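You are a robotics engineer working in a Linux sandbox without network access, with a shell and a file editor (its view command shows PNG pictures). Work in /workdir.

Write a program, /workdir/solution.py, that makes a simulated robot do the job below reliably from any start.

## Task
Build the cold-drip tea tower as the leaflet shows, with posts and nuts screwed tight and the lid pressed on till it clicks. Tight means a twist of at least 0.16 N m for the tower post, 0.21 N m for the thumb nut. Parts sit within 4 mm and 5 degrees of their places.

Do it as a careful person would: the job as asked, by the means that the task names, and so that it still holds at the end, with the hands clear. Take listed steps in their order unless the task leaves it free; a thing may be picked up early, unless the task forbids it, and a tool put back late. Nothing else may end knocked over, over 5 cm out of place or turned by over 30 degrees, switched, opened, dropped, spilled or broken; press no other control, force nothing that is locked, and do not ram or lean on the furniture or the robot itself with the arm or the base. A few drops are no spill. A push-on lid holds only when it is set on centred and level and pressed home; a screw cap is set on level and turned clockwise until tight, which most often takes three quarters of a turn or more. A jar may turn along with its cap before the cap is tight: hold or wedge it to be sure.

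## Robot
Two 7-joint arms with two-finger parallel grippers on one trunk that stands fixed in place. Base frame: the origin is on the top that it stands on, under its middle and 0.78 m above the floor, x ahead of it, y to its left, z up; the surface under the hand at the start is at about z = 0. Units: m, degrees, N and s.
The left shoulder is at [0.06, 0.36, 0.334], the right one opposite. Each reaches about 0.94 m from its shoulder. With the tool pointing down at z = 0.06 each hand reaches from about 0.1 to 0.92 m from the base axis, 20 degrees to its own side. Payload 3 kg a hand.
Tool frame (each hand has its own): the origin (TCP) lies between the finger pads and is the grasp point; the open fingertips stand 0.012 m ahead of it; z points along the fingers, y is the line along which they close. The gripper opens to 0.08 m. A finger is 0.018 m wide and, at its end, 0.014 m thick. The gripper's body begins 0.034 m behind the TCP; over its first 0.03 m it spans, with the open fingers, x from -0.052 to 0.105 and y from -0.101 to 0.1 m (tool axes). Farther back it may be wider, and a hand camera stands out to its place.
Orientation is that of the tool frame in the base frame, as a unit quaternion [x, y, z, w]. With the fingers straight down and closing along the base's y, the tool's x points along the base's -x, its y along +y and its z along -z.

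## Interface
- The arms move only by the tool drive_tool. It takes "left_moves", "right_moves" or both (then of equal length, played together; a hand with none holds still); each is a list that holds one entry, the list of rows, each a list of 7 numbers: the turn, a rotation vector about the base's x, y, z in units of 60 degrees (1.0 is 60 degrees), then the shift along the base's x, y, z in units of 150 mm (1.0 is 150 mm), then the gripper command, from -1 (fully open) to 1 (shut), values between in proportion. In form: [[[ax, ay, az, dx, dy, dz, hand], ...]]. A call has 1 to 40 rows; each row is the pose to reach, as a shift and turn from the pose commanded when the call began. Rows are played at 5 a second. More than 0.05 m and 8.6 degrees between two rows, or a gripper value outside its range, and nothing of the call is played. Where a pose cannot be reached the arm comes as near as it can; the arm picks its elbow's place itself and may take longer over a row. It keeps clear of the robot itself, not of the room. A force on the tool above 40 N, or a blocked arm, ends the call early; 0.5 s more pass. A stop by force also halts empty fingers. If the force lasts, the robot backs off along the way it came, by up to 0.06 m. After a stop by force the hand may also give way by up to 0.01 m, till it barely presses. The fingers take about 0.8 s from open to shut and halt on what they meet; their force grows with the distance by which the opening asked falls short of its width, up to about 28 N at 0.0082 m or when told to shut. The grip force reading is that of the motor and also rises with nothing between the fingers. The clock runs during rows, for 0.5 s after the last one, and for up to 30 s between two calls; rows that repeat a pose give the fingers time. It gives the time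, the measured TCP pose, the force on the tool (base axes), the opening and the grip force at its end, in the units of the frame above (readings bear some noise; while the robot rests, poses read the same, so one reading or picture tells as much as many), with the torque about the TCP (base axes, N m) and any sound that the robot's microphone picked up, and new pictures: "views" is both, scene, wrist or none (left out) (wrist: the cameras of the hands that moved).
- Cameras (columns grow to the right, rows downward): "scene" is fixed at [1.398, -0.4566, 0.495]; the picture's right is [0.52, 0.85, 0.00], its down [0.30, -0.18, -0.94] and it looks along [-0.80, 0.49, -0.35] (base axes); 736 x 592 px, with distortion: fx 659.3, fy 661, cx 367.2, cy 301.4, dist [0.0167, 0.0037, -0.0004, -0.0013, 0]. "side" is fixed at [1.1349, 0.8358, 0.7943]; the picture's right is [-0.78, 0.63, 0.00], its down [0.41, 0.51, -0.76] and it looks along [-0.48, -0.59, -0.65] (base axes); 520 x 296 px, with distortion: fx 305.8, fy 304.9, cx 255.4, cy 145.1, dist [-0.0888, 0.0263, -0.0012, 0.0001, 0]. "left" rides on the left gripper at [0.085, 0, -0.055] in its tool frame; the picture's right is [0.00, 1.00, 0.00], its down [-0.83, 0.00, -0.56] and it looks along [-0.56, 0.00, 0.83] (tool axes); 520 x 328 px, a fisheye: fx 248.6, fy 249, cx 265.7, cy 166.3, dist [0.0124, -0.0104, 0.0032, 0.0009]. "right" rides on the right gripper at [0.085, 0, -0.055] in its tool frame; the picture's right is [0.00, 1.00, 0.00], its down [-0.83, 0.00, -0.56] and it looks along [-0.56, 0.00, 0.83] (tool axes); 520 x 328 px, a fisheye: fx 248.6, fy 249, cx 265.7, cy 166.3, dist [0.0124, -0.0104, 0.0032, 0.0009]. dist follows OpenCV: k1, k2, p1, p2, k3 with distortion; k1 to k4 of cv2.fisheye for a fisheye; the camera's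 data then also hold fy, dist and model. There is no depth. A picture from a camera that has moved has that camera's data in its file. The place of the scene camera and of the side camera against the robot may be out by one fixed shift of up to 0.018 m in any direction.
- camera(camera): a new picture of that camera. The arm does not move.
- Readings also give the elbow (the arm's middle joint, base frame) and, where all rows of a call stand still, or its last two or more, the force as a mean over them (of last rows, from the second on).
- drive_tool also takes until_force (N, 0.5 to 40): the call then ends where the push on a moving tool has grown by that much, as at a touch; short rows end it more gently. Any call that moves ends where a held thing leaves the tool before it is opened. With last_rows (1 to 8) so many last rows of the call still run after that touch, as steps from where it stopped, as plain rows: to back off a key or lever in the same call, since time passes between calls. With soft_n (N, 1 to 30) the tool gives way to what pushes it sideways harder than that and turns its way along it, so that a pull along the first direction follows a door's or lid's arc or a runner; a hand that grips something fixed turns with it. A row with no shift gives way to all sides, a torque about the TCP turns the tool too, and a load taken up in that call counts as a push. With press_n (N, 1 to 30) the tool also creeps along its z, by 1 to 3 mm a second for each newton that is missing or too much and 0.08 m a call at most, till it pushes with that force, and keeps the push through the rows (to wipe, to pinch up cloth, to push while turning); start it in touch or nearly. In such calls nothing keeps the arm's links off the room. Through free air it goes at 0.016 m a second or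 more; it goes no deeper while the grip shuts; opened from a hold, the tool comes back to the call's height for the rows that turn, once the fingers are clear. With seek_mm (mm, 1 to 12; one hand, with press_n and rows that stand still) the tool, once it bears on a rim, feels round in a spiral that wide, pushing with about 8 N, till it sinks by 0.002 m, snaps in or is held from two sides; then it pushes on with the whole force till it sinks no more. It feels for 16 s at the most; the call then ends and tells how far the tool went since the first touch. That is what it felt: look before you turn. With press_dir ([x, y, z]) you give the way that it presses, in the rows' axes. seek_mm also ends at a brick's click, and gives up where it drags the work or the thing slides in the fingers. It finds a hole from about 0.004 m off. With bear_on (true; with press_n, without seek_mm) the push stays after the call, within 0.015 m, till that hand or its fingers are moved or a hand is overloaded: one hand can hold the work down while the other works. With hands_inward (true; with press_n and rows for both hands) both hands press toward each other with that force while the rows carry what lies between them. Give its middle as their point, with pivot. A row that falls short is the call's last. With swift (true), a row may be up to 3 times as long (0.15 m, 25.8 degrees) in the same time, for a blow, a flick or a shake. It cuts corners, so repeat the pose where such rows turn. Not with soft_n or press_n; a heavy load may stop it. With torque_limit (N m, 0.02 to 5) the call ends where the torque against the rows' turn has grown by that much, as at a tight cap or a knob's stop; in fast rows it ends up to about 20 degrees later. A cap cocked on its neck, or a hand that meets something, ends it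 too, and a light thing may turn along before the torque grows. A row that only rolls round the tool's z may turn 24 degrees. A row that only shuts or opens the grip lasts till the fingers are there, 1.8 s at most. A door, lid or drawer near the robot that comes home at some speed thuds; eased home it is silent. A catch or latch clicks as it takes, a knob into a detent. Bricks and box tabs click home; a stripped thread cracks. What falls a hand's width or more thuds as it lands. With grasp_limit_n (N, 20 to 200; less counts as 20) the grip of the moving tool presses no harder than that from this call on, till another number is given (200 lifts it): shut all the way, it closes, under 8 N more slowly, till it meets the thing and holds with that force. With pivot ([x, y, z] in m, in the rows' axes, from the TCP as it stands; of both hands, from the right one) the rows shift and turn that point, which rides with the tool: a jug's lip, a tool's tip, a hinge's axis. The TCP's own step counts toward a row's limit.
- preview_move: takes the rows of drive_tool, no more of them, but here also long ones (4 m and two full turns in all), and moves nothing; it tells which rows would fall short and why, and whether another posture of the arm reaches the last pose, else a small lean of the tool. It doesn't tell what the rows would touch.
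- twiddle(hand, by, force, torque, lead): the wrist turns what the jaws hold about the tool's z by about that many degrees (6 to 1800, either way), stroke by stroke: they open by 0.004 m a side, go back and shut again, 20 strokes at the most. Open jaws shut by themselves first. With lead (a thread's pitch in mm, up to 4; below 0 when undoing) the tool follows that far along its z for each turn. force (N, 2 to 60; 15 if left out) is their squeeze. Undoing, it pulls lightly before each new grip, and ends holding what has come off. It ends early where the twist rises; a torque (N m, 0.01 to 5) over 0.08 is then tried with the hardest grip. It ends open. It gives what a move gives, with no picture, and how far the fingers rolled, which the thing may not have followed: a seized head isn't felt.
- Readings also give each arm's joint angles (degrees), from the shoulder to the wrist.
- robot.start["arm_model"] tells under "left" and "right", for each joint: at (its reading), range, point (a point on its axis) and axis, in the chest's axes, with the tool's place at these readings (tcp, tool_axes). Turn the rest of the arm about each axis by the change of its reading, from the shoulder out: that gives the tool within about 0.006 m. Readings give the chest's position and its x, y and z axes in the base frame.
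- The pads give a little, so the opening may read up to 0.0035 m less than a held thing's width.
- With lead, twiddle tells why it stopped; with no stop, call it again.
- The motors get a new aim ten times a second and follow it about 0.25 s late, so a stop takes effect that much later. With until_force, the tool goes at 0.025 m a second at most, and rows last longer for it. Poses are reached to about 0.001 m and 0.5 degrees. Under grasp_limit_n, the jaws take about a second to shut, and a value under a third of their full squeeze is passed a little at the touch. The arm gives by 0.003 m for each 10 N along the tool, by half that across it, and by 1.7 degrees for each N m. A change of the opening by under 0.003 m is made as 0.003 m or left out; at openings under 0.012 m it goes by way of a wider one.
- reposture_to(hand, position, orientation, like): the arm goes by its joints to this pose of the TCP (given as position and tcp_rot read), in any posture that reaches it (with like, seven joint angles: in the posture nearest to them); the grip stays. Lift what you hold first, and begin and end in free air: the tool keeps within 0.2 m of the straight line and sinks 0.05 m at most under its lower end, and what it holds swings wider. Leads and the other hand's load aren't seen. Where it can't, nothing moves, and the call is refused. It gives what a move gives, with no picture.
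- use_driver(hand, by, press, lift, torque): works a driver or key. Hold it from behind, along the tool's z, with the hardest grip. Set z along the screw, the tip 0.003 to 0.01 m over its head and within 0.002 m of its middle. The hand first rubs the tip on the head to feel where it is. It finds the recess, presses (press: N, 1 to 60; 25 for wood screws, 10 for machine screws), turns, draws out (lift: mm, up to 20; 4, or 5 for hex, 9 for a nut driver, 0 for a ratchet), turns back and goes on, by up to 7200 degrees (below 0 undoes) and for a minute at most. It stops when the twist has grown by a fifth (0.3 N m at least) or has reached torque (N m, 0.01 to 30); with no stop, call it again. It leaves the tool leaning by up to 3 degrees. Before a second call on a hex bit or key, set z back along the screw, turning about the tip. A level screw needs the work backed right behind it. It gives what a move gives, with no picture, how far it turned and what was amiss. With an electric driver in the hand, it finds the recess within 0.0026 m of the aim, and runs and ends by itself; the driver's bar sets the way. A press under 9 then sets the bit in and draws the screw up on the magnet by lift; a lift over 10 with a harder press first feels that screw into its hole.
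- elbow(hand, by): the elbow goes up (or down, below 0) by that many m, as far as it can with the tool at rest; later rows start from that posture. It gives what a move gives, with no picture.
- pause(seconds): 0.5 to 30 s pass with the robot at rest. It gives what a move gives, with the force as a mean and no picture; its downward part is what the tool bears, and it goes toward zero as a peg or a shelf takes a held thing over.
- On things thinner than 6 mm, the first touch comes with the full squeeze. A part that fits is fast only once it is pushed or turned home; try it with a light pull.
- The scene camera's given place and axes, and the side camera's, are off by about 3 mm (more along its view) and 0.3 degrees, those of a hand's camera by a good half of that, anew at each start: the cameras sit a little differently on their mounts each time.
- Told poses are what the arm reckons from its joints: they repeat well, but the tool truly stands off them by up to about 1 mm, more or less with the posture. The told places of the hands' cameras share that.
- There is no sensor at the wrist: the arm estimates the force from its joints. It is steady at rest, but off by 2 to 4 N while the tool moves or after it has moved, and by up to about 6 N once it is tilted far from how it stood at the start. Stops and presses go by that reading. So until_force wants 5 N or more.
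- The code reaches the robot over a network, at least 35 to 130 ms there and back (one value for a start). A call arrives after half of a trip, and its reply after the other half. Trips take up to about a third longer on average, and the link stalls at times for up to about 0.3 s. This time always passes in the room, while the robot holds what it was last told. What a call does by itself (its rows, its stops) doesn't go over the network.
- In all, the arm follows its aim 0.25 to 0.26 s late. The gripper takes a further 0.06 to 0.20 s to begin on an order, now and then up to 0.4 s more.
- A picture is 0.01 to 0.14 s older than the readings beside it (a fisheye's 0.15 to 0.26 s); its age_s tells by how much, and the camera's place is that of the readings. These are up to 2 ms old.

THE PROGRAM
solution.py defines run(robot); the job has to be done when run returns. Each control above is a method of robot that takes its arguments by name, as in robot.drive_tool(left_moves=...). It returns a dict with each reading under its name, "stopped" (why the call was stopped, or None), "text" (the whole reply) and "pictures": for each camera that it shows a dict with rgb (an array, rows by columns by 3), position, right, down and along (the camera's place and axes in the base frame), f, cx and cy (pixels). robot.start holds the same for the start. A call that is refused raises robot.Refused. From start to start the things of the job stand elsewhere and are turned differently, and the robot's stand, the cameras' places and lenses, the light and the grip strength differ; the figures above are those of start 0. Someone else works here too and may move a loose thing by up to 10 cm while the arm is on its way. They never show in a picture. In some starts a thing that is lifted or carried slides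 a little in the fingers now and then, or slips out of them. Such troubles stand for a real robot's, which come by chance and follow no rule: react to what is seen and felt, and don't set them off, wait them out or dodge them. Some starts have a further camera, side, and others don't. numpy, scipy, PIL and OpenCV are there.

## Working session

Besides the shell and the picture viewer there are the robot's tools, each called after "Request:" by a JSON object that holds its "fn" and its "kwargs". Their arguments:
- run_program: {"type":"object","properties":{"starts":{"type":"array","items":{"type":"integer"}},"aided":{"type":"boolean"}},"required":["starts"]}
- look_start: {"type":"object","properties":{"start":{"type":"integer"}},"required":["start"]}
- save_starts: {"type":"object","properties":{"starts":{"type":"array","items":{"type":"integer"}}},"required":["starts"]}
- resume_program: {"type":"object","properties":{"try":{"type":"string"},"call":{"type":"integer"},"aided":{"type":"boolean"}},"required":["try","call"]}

Start 0 reads:
clock: 0.0
left_position: [0.5292, 0.3189, 0.2562]
left_tcp_rot: [0.0, 1.0, 0.0, 0.0]
left_force: [0.0, 0.0, 0.0]
left_torque: [0.0, 0.0, 0.0]
left_grip_width: 0.08
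left_grip_force: 0.0
left_joint angles: [0.3, -7.3, 4.7, 139.1, 0.8, 48.2, 4.5]
left_elbow: [0.101, 0.3533, 0.6581]
right_position: [0.4884, -0.2108, 0.2591]
right_tcp_rot: [0.001, 1.0, 0.0, 0.0]
right_force: [0.0, 0.0, 0.0]
right_torque: [0.0, 0.0, 0.0]
right_grip_width: 0.08
right_grip_force: 0.0
right_joint angles: [-16.2, -12.8, 35.2, 142.0, 9.7, 48.9, 12.0]
right_elbow: [0.0689, -0.3129, 0.657]
chest position: [0.0001, 0.0002, 0.3342]
chest axes: [[1.0, 0.0004, 0.0], [-0.0004, 1.0, 0.0], [0.0, 0.0, 1.0]]
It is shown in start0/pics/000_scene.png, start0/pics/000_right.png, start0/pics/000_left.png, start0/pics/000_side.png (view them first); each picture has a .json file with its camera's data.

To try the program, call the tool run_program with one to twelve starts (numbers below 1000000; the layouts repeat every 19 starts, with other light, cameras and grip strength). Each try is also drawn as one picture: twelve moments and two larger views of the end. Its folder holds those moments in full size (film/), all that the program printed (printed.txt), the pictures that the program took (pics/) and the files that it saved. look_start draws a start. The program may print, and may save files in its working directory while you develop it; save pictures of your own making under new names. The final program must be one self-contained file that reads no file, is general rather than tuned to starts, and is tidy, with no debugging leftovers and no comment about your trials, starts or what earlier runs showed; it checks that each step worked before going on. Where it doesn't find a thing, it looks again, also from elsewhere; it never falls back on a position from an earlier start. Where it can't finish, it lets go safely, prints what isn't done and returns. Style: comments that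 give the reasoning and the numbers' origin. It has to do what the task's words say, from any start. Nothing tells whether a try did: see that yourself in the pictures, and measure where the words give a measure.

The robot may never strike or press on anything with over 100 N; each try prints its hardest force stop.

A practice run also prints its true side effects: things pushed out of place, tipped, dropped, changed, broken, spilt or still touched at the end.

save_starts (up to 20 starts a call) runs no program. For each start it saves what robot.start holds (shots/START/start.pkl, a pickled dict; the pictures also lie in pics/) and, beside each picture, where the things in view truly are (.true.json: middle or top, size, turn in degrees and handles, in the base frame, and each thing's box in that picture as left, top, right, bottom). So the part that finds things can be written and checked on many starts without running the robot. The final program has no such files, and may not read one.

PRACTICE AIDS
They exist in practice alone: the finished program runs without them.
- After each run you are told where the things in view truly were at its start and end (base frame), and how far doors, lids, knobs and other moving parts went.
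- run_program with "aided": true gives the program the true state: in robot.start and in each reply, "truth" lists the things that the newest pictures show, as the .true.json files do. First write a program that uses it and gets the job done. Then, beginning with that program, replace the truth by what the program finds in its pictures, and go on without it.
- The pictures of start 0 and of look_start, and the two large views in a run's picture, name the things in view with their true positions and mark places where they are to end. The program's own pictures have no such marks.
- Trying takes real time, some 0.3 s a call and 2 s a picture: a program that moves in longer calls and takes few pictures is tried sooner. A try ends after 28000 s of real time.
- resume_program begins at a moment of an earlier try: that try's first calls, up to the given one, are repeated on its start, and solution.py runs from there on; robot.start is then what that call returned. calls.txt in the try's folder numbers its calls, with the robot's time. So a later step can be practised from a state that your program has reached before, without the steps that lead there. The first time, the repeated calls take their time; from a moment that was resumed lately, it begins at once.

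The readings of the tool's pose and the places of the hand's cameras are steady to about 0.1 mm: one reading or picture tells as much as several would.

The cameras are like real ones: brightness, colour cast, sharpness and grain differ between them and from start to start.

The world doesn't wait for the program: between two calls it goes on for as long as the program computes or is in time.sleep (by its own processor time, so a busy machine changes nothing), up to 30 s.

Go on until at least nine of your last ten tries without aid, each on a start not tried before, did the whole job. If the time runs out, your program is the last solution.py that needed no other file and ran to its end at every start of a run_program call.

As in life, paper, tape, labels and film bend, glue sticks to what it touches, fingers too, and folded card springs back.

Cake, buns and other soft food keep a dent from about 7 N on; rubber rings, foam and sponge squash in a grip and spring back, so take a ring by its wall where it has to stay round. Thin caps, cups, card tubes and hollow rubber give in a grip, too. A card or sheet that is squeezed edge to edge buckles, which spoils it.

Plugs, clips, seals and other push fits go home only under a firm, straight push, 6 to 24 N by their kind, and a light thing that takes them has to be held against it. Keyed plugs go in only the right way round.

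```bash
cd /workdir; ls -laR . | head -50; cat start0/pics/*.json; nproc; python3 -V
```

```text
.:
total 16
drwxr-xr-x  4 agent agent 4096 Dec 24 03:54 .
drwxr-xr-x 22 root  root  4096 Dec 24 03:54 ..
drwxr-xr-x  2 agent agent 4096 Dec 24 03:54 pics
drwxr-xr-x  3 agent agent 4096 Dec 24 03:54 start0

./pics:
total 8
drwxr-xr-x 2 agent agent 4096 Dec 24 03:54 .
drwxr-xr-x 4 agent agent 4096 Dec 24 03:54 ..

./start0:
total 12
drwxr-xr-x 3 agent agent 4096 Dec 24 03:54 .
drwxr-xr-x 4 agent agent 4096 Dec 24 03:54 ..
drwxr-xr-x 2 agent agent 4096 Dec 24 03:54 pics

./start0/pics:
total 1300
drwxr-xr-x 2 agent agent   4096 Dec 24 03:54 .
drwxr-xr-x 3 agent agent   4096 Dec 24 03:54 ..
-rw-r--r-- 1 agent agent    270 Jan  1  1970 000_left.json
-rw-r--r-- 1 agent agent 232812 Jan  1  1970 000_left.png
-rw-r--r-- 1 agent agent    272 Jan  1  1970 000_right.json
-rw-r--r-- 1 agent agent 280165 Jan  1  1970 000_right.png
-rw-r--r-- 1 agent agent    275 Jan  1  1970 000_scene.json
-rw-r--r-- 1 agent agent 550864 Jan  1  1970 000_scene.png
-rw-r--r-- 1 agent agent    274 Jan  1  1970 000_side.json
-rw-r--r-- 1 agent agent 236974 Jan  1  1970 000_side.png
{"position": [0.4442, 0.3193, 0.3107], "right": [-0.0012, 1.0, 0.0002], "down": [0.8277, 0.001, 0.5612], "along": [0.5612, 0.0009, -0.8277], "f": 248.6, "cx": 265.7, "cy": 166.3, "fy": 249.0, "dist": [0.0124, -0.0104, 0.0032, 0.0009], "model": "fisheye", "age_s": 0.237}{"position": [0.4033, -0.2103, 0.3142], "right": [0.002, 1.0, 0.0003], "down": [0.8271, -0.0018, 0.5621], "along": [0.5621, -0.0009, -0.8271], "f": 248.6, "cx": 265.7, "cy": 166.3, "fy": 249.0, "dist": [0.0124, -0.0104, 0.0032, 0.0009], "model": "fisheye", "age_s": 0.198}{"position": [1.398, -0.4566, 0.495], "right": [0.5232, 0.8522, 0.0], "down": [0.2994, -0.1838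, -0.9363], "along": [-0.7979, 0.4898, -0.3513], "f": 659.3, "cx": 367.2, "cy": 301.4, "fy": 661.0, "dist": [0.0167, 0.0037, -0.0004, -0.0013, 0], "model": "radial", "age_s": 0.071}{"position": [1.1349, 0.8358, 0.7943], "right": [-0.7782, 0.628, 0.0], "down": [0.4082, 0.5058, -0.7599], "along": [-0.4773, -0.5914, -0.65], "f": 305.8, "cx": 255.4, "cy": 145.1, "fy": 304.9, "dist": [-0.0888, 0.0263, -0.0012, 0.0001, 0], "model": "radial", "age_s": 0.099}2
Python 3.13.15
```

View /workdir/start0/pics/000_scene.png

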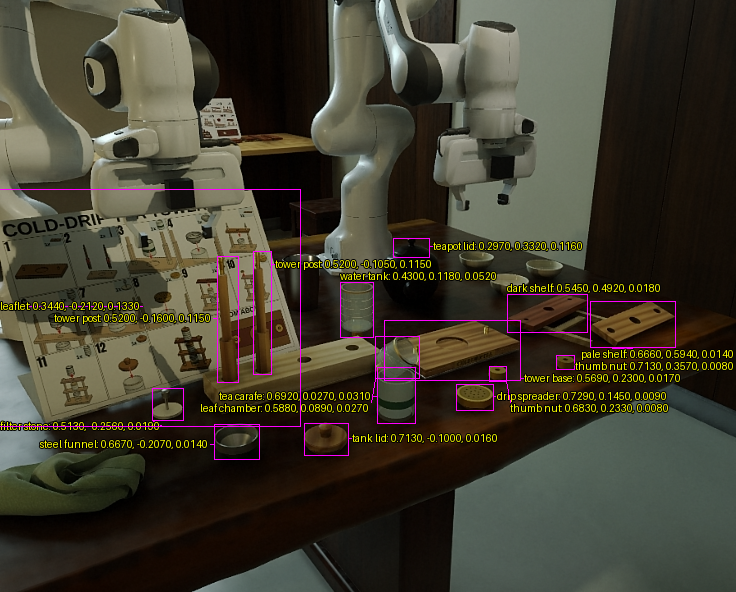

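View /workdir/start0/pics/000_right.png

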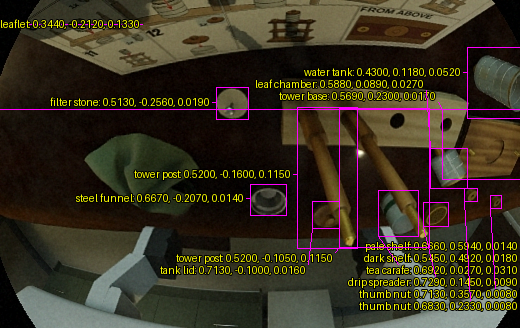

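View /workdir/start0/pics/000_left.png

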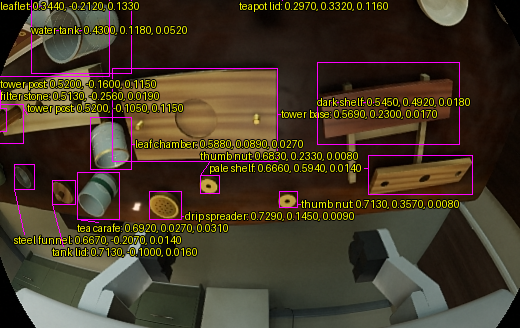

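View /workdir/start0/pics/000_side.png

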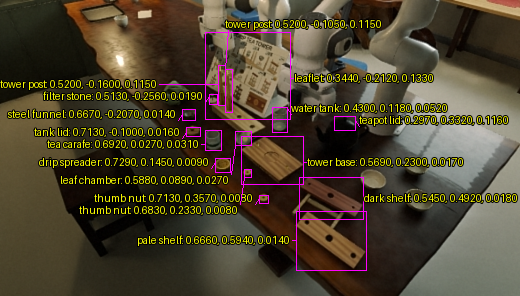

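Request:
{"fn": "save_starts", "kwargs": {"starts": [0,1,2,3,4,5,6,7,8,9,10,11,12,13,14,15,16,17,18]}}

```text
shots/0: start.pkl, pics/000_scene.true.json, pics/000_right.true.json, pics/000_left.true.json, pics/000_side.true.json
shots/1: start.pkl, pics/000_scene.true.json, pics/000_right.true.json, pics/000_left.true.json, pics/000_side.true.json
shots/2: start.pkl, pics/000_scene.true.json, pics/000_right.true.json, pics/000_left.true.json, pics/000_side.true.json
shots/3: start.pkl, pics/000_scene.true.json, pics/000_right.true.json, pics/000_left.true.json, pics/000_side.true.json
shots/4: start.pkl, pics/000_scene.true.json, pics/000_right.true.json, pics/000_left.true.json, pics/000_side.true.json
shots/5: start.pkl, pics/000_scene.true.json, pics/000_right.true.json, pics/000_left.true.json, pics/000_side.true.json
shots/6: start.pkl, pics/000_scene.true.json, pics/000_right.true.json, pics/000_left.true.json, pics/000_side.true.json
shots/7: start.pkl, pics/000_scene.true.json, pics/000_right.true.json, pics/000_left.true.json, pics/000_side.true.json
shots/8: start.pkl, pics/000_scene.true.json, pics/000_right.true.json, pics/000_left.true.json, pics/000_side.true.json
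shots/9: start.pkl, pics/000_scene.true.json, pics/000_right.true.json, pics/000_left.true.json, pics/000_side.true.json
shots/10: start.pkl, pics/000_scene.true.json, pics/000_right.true.json, pics/000_left.true.json, pics/000_side.true.json
shots/11: start.pkl, pics/000_scene.true.json, pics/000_right.true.json, pics/000_left.true.json, pics/000_side.true.json
shots/12: start.pkl, pics/000_scene.true.json, pics/000_right.true.json, pics/000_left.true.json, pics/000_side.true.json
shots/13: start.pkl, pics/000_scene.true.json, pics/000_right.true.json, pics/000_left.true.json, pics/000_side.true.json
shots/14: start.pkl, pics/000_scene.true.json, pics/000_right.true.json, pics/000_left.true.json, pics/000_side.true.json
shots/15: start.pkl, pics/000_scene.true.json, pics/000_right.true.json, pics/000_left.true.json, pics/000_side.true.json
shots/16: start.pkl, pics/000_scene.true.json, pics/000_right.true.json, pics/000_left.true.json, pics/000_side.true.json
shots/17: start.pkl, pics/000_scene.true.json, pics/000_right.true.json, pics/000_left.true.json, pics/000_side.true.json
shots/18: start.pkl, pics/000_scene.true.json, pics/000_right.true.json, pics/000_left.true.json, pics/000_side.true.json
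```

```bash
cd /workdir; ls shots/0 shots/0/pics; python3 -c "
import json,pickle
d=json.load(open('shots/0/pics/000_scene.true.json'))
print(type(d))
for t in (d if isinstance(d,list) else d.items()): print(t)
s=pickle.load(open('shots/0/start.pkl','rb'))
for k,v in s.items():
    if k!='pictures': print(k,v)
print({k:(v if k!='rgb' else v.shape) for k,v in s['pictures']['left'].items()})
"; pip list 2>/dev/null; free -g; which gcc g++ cc
```

```text
shots/0:
pics
start.pkl

shots/0/pics:
000_left.json
000_left.png
000_left.true.json
000_right.json
000_right.png
000_right.true.json
000_scene.json
000_scene.png
000_scene.true.json
000_side.json
000_side.png
000_side.true.json
<class 'dict'>
('time_s', 0.0)
('things', [{'name': 'tower base', 'centre': [0.569, 0.23, 0.017], 'size': [0.21, 0.12, 0.034], 'yaw': 91.0, 'tilt': 0, 'foot_top_z': [0.0, 0.034], 'box': [384, 320, 520, 380]}, {'name': 'pale shelf', 'centre': [0.666, 0.594, 0.014], 'size': [0.2, 0.058, 0.012], 'yaw': -83.0, 'tilt': 17, 'foot_top_z': [0.0, 0.028], 'box': [590, 301, 675, 347]}, {'name': 'dark shelf', 'centre': [0.545, 0.492, 0.018], 'size': [0.2, 0.058, 0.012], 'yaw': 103.0, 'tilt': 0, 'foot_top_z': [0.012, 0.024], 'box': [507, 294, 587, 332]}, {'name': 'tea carafe', 'centre': [0.692, 0.027, 0.031], 'size': [0.056, 0.056, 0.062], 'yaw': -177.0, 'tilt': 0, 'foot_top_z': [0.0, 0.062], 'box': [377, 367, 415, 423]}, {'name': 'steel funnel', 'centre': [0.667, -0.207, 0.014], 'size': [0.058, 0.058, 0.027], 'yaw': -31.0, 'tilt': 0, 'foot_top_z': [0.0, 0.027], 'box': [214, 424, 259, 459]}, {'name': 'leaf chamber', 'centre': [0.588, 0.089, 0.027], 'size': [0.053, 0.053, 0.072], 'yaw': -62.0, 'tilt': 46, 'foot_top_z': [-0.02, 0.075], 'box': [375, 336, 419, 378]}, {'name': 'filter stone', 'centre': [0.513, -0.256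, 0.019], 'size': [0.042, 0.042, 0.038], 'yaw': -36.0, 'tilt': 0, 'foot_top_z': [0.0, 0.038], 'box': [152, 388, 183, 420]}, {'name': 'drip spreader', 'centre': [0.729, 0.145, 0.009], 'size': [0.054, 0.054, 0.018], 'yaw': -107.0, 'tilt': 0, 'foot_top_z': [0.0, 0.018], 'box': [456, 384, 493, 410]}, {'name': 'water tank', 'centre': [0.43, 0.118, 0.052], 'size': [0.059, 0.059, 0.104], 'yaw': 12.0, 'tilt': 0, 'foot_top_z': [0.0, 0.104], 'box': [340, 282, 373, 337]}, {'name': 'tower post', 'centre': [0.52, -0.16, 0.115], 'size': [0.024, 0.024, 0.221], 'yaw': 90.0, 'tilt': 0, 'foot_top_z': [0.004, 0.225], 'box': [217, 256, 238, 382]}, {'name': 'thumb nut', 'centre': [0.713, 0.357, 0.008], 'size': [0.028, 0.028, 0.015], 'yaw': 61.0, 'tilt': 0, 'foot_top_z': [0.0, 0.015], 'box': [556, 355, 574, 369]}, {'name': 'tower post', 'centre': [0.52, -0.105, 0.115], 'size': [0.024, 0.024, 0.221], 'yaw': 90.0, 'tilt': 0, 'foot_top_z': [0.004, 0.225], 'box': [253, 251, 271, 374]}, {'name': 'thumb nut', 'centre': [0.683, 0.233, 0.008], 'size': [0.028, 0.028, 0.015], 'yaw': -174.0, 'tilt': 0, 'foot_top_z': [0.0, 0.015], 'box': [489, 366, 506, 381]}, {'name': 'tank lid', 'centre': [0.713, -0.1, 0.016], 'size': [0.058, 0.058, 0.032], 'yaw': 147.0, 'tilt': 0, 'foot_top_z': [0.0, 0.032], 'box': [304, 423, 348, 455]}, {'name': 'leaflet', 'centre': [0.344, -0.212, 0.133], 'size': [0.42, 0.193, 0.265], 'yaw': 96.0, 'tilt': 0, 'foot_top_z': [0.0, 0.265], 'box': [-10, 189, 300, 426]}, {'name': 'teapot lid', 'centre': [0.297, 0.332, 0.116], 'size': [0.077, 0.077, 0.036], 'yaw': 150.0, 'tilt': 0, 'foot_top_z': [0.098, 0.134], 'handles': [[0.297, 0.332, 0.13]], 'box': [393, 238, 429, 257]}])
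stopped None
text clock: 0.0
left_position: [0.5292, 0.3189, 0.2562]
left_tcp_rot: [0.0, 1.0, 0.0, 0.0]
left_force: [0.0, 0.0, 0.0]
left_torque: [0.0, 0.0, 0.0]
left_grip_width: 0.08
left_grip_force: 0.0
left_joint angles: [0.3, -7.3, 4.7, 139.1, 0.8, 48.2, 4.5]
left_elbow: [0.101, 0.3533, 0.6581]
right_position: [0.4884, -0.2108, 0.2591]
right_tcp_rot: [0.001, 1.0, 0.0, 0.0]
right_force: [0.0, 0.0, 0.0]
right_torque: [0.0, 0.0, 0.0]
right_grip_width: 0.08
right_grip_force: 0.0
right_joint angles: [-16.2, -12.8, 35.2, 142.0, 9.7, 48.9, 12.0]
right_elbow: [0.0689, -0.3129, 0.657]
chest position: [0.0001, 0.0002, 0.3342]
chest axes: [[1.0, 0.0004, 0.0], [-0.0004, 1.0, 0.0], [0.0, 0.0, 1.0]]
clock 0.0
left_position [0.5292, 0.3189, 0.2562]
left_tcp_rot [0.0, 1.0, 0.0, 0.0]
left_force [0.0, 0.0, 0.0]
left_torque [0.0, 0.0, 0.0]
left_grip_width 0.08
left_grip_force 0.0
left_joint angles [0.3, -7.3, 4.7, 139.1, 0.8, 48.2, 4.5]
left_elbow [0.101, 0.3533, 0.6581]
right_position [0.4884, -0.2108, 0.2591]
right_tcp_rot [0.001, 1.0, 0.0, 0.0]
right_force [0.0, 0.0, 0.0]
right_torque [0.0, 0.0, 0.0]
right_grip_width 0.08
right_grip_force 0.0
right_joint angles [-16.2, -12.8, 35.2, 142.0, 9.7, 48.9, 12.0]
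right_elbow [0.0689, -0.3129, 0.657]
chest position [0.0001, 0.0002, 0.3342]
chest axes [[1.0, 0.0004, 0.0], [-0.0004, 1.0, 0.0], [0.0, 0.0, 1.0]]
arm_model {'left': {'at': [0.32, -7.26, 4.68, 139.07, 0.79, 48.22, 4.45], 'range': [[-164.0, 164.0], [-99.0, 99.0], [-164.0, 164.0], [6.0, 174.0], [-164.0, 164.0], [-33.0, 179.0], [-209.0, 119.0]], 'point': [[0.06, 0.36, 0.0], [0.06, 0.36, 0.0], [0.0201, 0.3602, 0.3135], [0.1016, 0.353, 0.3239], [0.4416, 0.3255, 0.1293], [0.4416, 0.3255, 0.1293], [0.5293, 0.3187, 0.0222]], 'axis': [[0.0, 0.0, -1.0], [0.0056, 1.0, 0.0], [0.1264, -0.0007, -0.992], [0.0865, 0.9962, 0.0103], [-0.743, 0.0576, 0.6668], [0.0774, 0.997, 0.0001], [0.0007, -0.0001, 1.0]], 'slides': [False, False, False, False, False, False, False], 'tcp': [0.5292, 0.3187, -0.0778], 'tool_axes': [[-1.0, -0.0002, 0.0007], [-0.0002, 1.0, 0.0001], [-0.0007, 0.0001, -1.0]]}, 'right': {'at': [-16.22, -12.77, 35.18, 141.96, 9.72, 48.92, 12.02], 'range': [[-164.0, 164.0], [-99.0, 99.0], [-164.0, 164.0], [6.0, 174.0], [-164.0, 164.0], [-33.0, 179.0], [-209.0, 119.0]], 'point': [[0.06, -0.36, 0.0], [0.06, -0.36, 0.0], [-0.0071, -0.3405, 0.3082], [0.0693, -0.3132, 0.3231], [0.4021, -0.2291, 0.1322], [0.4021, -0.2291, 0.1322], [0.4883, -0.211, 0.0253]], 'axis': [[0.0, 0.0, 1.0], [0.2794, 0.9602, 0.0], [-0.2123, 0.0618, 0.9753], [-0.3112, 0.9418, -0.1274], [0.738, 0.155, -0.6568], [-0.2056, 0.9786, 0.0], [0.0004, 0.0, -1.0]], 'slides': [False, False, False, False, False, False, False], 'tcp': [0.4883, -0.211, -0.0747], 'tool_axes': [[-1.0, 0.0027, -0.0004], [0.0027, 1.0, 0.0], [0.0004, 0.0, -1.0]]}}
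{'position': array([0.4442, 0.3193, 0.3107]), 'right': array([-1.2e-03,  1.0e+00,  2.0e-04]), 'down': array([0.8277, 0.001 , 0.5612]), 'along': array([ 0.5612,  0.0009, -0.8277]), 'f': 248.6, 'cx': 265.7, 'cy': 166.3, 'fy': 249.0, 'dist': array([ 0.0124, -0.0104,  0.0032,  0.0009]), 'model': 'fisheye', 'age_s': 0.237, 'rgb': (328, 520, 3)}
               total        used        free      shared  buff/cache   available
Mem:               3           0           3           0           0           3
Swap:              0           0           0which: no gcc in (/usr/local/sbin:/usr/local/bin:/usr/sbin:/usr/bin:/sbin:/bin)
which: no g++ in (/usr/local/sbin:/usr/local/bin:/usr/sbin:/usr/bin:/sbin:/bin)
which: no cc in (/usr/local/sbin:/usr/local/bin:/usr/sbin:/usr/bin:/sbin:/bin)
```

```bash
cd /workdir; python3 -c "
import pickle,cv2,numpy as np
s=pickle.load(open('shots/0/start.pkl','rb'))
im=s['pictures']['scene']['rgb'][180:480,0:700]
im=(255*(im/255.)**0.7).astype(np.uint8)
cv2.imwrite('v/a.png',cv2.resize(im[...,::-1],None,fx=2.6,fy=2.6,interpolation=cv2.INTER_CUBIC))
"
```

```text
(no output)
```

View /workdir/v/a.png

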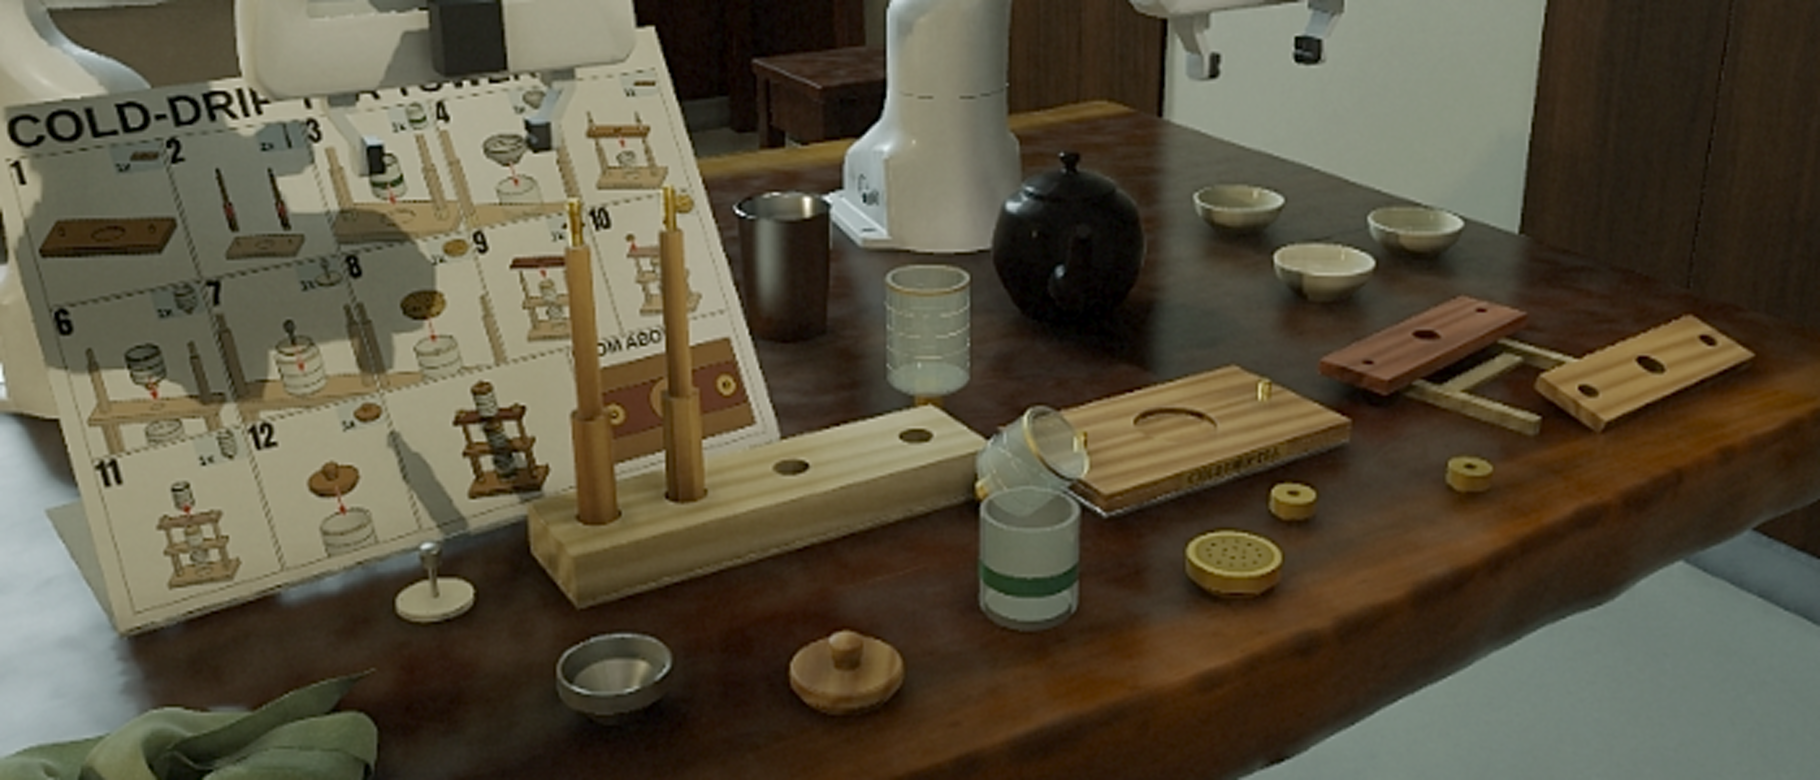

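```bash
cd /workdir; cat > lst.py <<'E'
import json,glob,sys
for s in map(int,sys.argv[1:]):
    T={}
    for f in glob.glob(f'shots/{s}/pics/*.true.json'):
        for t in json.load(open(f))['things']:
            T[(t['name'],tuple(t.get('centre',t.get('top'))))]=t
    print(s, '|'.join(f"{t['name'].split()[0][:2]}{t['name'].split()[-1][:3]} {k[1][0]*100:.0f},{k[1][1]*100:.0f}"+(f" y{t['yaw']:.0f}" if t['name'] in ('tower base','pale shelf','dark shelf','leaflet') else '')+(f" T{t['tilt']}" if t.get('tilt') else '') for k,t in sorted(T.items())))
E
python3 lst.py $(seq 0 18)
```

```text
0 dashe 55,49 y103|drspr 73,14|fisto 51,-26|lecha 59,9 T46|lelea 34,-21 y96|pashe 67,59 y-83 T17|stfun 67,-21|talid 71,-10|tecar 69,3|telid 30,33|thnut 68,23|thnut 71,36|tobas 57,23 y91|topos 52,-16|topos 52,-10|watan 43,12
1 dashe 47,31 y60 T17|drspr 48,-44|fisto 61,-37|lecha 47,-18|linap 59,-55|pashe 62,35 y-91|pablo 47,-20|stfun 56,-21|talid 68,-19|tecar 65,-7|thnut 62,4|thnut 71,-0|tobas 51,8 y91|topos 47,-31|topos 47,-26|watan 57,-7 T90
2 dashe 57,52 y87|drspr 79,-18|fisto 68,-17|lecha 69,-25|lelea 37,-24 y79|pashe 71,55 y-78 T6|stfun 70,-9|talid 68,-0|tecar 52,11|telid 35,28|thnut 70,36|thnut 76,22|tobas 65,20 y80|topos 57,-15|topos 58,-20|watan 56,1
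3 dashe 61,41 y97|drspr 83,-29|fisto 77,-17|lecha 74,-36|pashe 77,50 y68|shres 65,42|stfun 80,5|talid 82,-9|tecar 73,-8|telid 40,18|thnut 65,24|thnut 72,22|tobas 66,7 y91|topos 62,-35|topos 63,-29|watan 52,-7
4 dashe 62,44 y-70 T6|drspr 77,-8|fisto 78,2|lecha 71,-18 T46|pashe 69,28 y-175 T13|pablo 62,-20|stfun 80,-37|talid 78,-24|tecar 56,2|telid 40,18|thnut 81,14|thnut 85,-11|tobas 67,11 y93|topos 62,-31|topos 62,-26|watan 52,-14 T67
5 dashe 61,49 y58|drspr 78,10|fisto 66,-32|lecha 47,2|lelea 37,-29 y84|pashe 68,44 y58|stfun 71,-13|talid 77,-23|tecar 70,-5|telid 35,23|thnut 59,29|thnut 80,31|tobas 63,14 y93|topos 55,-28|topos 55,-23|watan 56,-7
6 dashe 59,45 y50|drspr 76,4|fisto 69,-9|lecha 56,-8|lelea 39,-18 y92|pashe 74,44 y-79 T9|stfun 67,-24|talid 79,-14|tecar 72,20|telid 35,33|thnut 69,29|thnut 80,17|tobas 55,21 y-91|topos 57,-15|topos 57,-20|watan 67,5
7 dashe 58,48 y97|drspr 81,1|fisto 73,-1|lecha 74,-12|lelea 37,-24 y94|pashe 66,52 y102|pablo 56,-9|stfun 44,9|talid 78,-24|tecar 57,-31|thnut 64,33|thnut 71,10|tobas 60,17 y88|topos 55,-20|topos 55,-15|watan 74,28
8 dashe 44,42 y-98|drspr 69,-6|fisto 61,-25|lecha 56,-35|pashe 56,40 y99|shres 51,39|stfun 58,-15|talid 67,-34|tecar 64,8|telid 25,18|thnut 44,22|thnut 66,22|tobas 50,7 y-100|topos 47,-31|topos 47,-26|watan 36,-12 T90
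9 dashe 51,51 y66 T14|drspr 68,-9|fisto 64,-36|lecha 45,-16|linap 59,-55|pashe 62,40 y73|shres 58,41|stfun 61,-23|talid 72,-20|tecar 54,-6|thnut 54,24|thnut 70,19|tobas 53,10 y160|topos 45,-23|topos 45,-29|watan 44,-7
10 dashe 52,48 y-73 T5|drspr 74,2|fisto 65,-43|lecha 59,-25|lelea 27,-32 y93|pashe 64,41 y-85|pablo 51,-19|stfun 69,-22|talid 70,-32|tecar 63,-10|thnut 72,23|thnut 75,9|tobas 57,6 y-165|topos 52,-25|topos 52,-30|watan 53,-41
11 dashe 49,49 y-79 T4|drspr 66,-24|fisto 62,-37|lecha 44,-19|linap 59,-55|pashe 63,42 y-106 T8|shres 55,37|stfun 55,-22|talid 65,0|tecar 60,-10|thnut 53,-13|thnut 66,22|tobas 53,14 y84|topos 45,-26|topos 45,-31|watan 39,1
12 dashe 55,36 y99|drspr 71,-20|fisto 45,-43|lecha 61,-35 T90|pashe 64,37 y99|pablo 51,-20|stfun 68,-32|talid 71,-10|tecar 38,-2|telid 30,18|thnut 73,37|thnut 74,-2|tobas 60,12 y92|topos 50,-31|topos 50,-26|watan 64,-11 T75
13 dashe 59,51 y-93 T15|datea 40,28|drspr 52,11|fisto 73,-21|lecha 61,-29|pashe 70,56 y-77 T7|stfun 76,-9|talid 81,-21|tecar 79,2|telid 40,28|thnut 64,10|thnut 78,13|tobas 66,25 y-101|topos 64,-19|topos 64,-14|watan 64,2
14 dashe 58,53 y95 T13|drspr 80,-11|fisto 68,-12|lecha 60,-2|lelea 32,-21 y92|pashe 71,47 y-80|stfun 66,-24|talid 77,-23|tecar 54,16|telid 35,28|thnut 56,33|thnut 72,-0|tobas 72,20 y90|topos 53,-16|topos 53,-11|watan 53,5
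15 dashe 56,45 y107 T6|drspr 64,-34|fisto 50,-42|lecha 50,-18|lelea 28,-32 y102|pashe 69,44 y-77 T17|pablo 49,-19|stfun 63,-21|talid 77,-17|tecar 62,-12|thnut 61,27|thnut 73,27|tobas 53,10 y100|topos 49,-30|topos 49,-25|watan 50,-9
16 dashe 60,38 y-92 T13|drspr 83,-26|fisto 70,-35|lecha 79,-2|lelea 43,-36 y90|pashe 79,22 y89 T18|pablo 60,-28|stfun 71,-28|talid 82,-16|tecar 71,-15|thnut 65,18|thnut 85,17|tobas 66,2 y93|topos 59,-38|topos 60,-33|watan 48,-6
17 dashe 59,33 y92 T6|drspr 64,-18|fisto 75,3|lecha 54,-35|pashe 69,42 y98|pablo 54,-18|shres 65,41|stfun 62,-39|talid 78,-22|tecar 74,17|thnut 51,2|thnut 52,28|tobas 62,9 y90|topos 54,-29|topos 54,-24|watan 68,-8 T90
18 dashe 52,30 y-68 T5|drspr 74,-34|fisto 64,-44|lecha 44,-6|lelea 28,-36 y85|pashe 68,29 y62 T6|pablo 51,-26|stfun 64,-29|talid 74,-16|tecar 63,-12|thnut 74,10|thnut 75,4|tobas 56,4 y92|topos 49,-37|topos 50,-31|watan 64,-22 T90
```

```bash
cd /workdir; cat > mont.py <<'E'
import pickle,cv2,numpy as np,sys,json
def gam(im,g=0.7): return (255*(im/255.)**g).astype(np.uint8)
out=[]
for s in map(int,sys.argv[2:]):
    st=pickle.load(open(f'shots/{s}/start.pkl','rb'))
    T=json.load(open(f'shots/{s}/pics/000_scene.true.json'))['things']
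    N=('tower base','pale shelf','dark shelf','tea carafe','steel funnel','leaf chamber','filter stone','drip spreader','water tank','thumb nut','tank lid')
    B=np.array([t['box'] for t in T if t['name'] in N])
    l,t,r,b=max(B[:,0].min()-10,0),max(B[:,1].min()-25,0),B[:,2].max()+10,B[:,3].max()+10
    im=gam(st['pictures']['scene']['rgb'][t:b,l:r])
    k=min(940/im.shape[1],400/im.shape[0])
    im=cv2.resize(im,None,fx=k,fy=k,interpolation=cv2.INTER_CUBIC)
    c=np.zeros((400,940,3),np.uint8);c[:im.shape[0],:im.shape[1]]=im[:400,:940]
    cv2.putText(c,str(s),(5,30),0,1,(255,255,0),2)
    out.append(c)
while len(out)%2: out.append(np.zeros_like(out[0]))
cv2.imwrite(sys.argv[1],np.vstack([np.hstack(out[i:i+2]) for i in range(0,len(out),2)])[...,::-1])
E
python3 mont.py v/a.png 1 2 3 4 5 6; python3 mont.py v/b.png 7 8 9 10 11 12; python3 mont.py v/c.png 13 14 15 16 17 18
```

```text
(no output)
```

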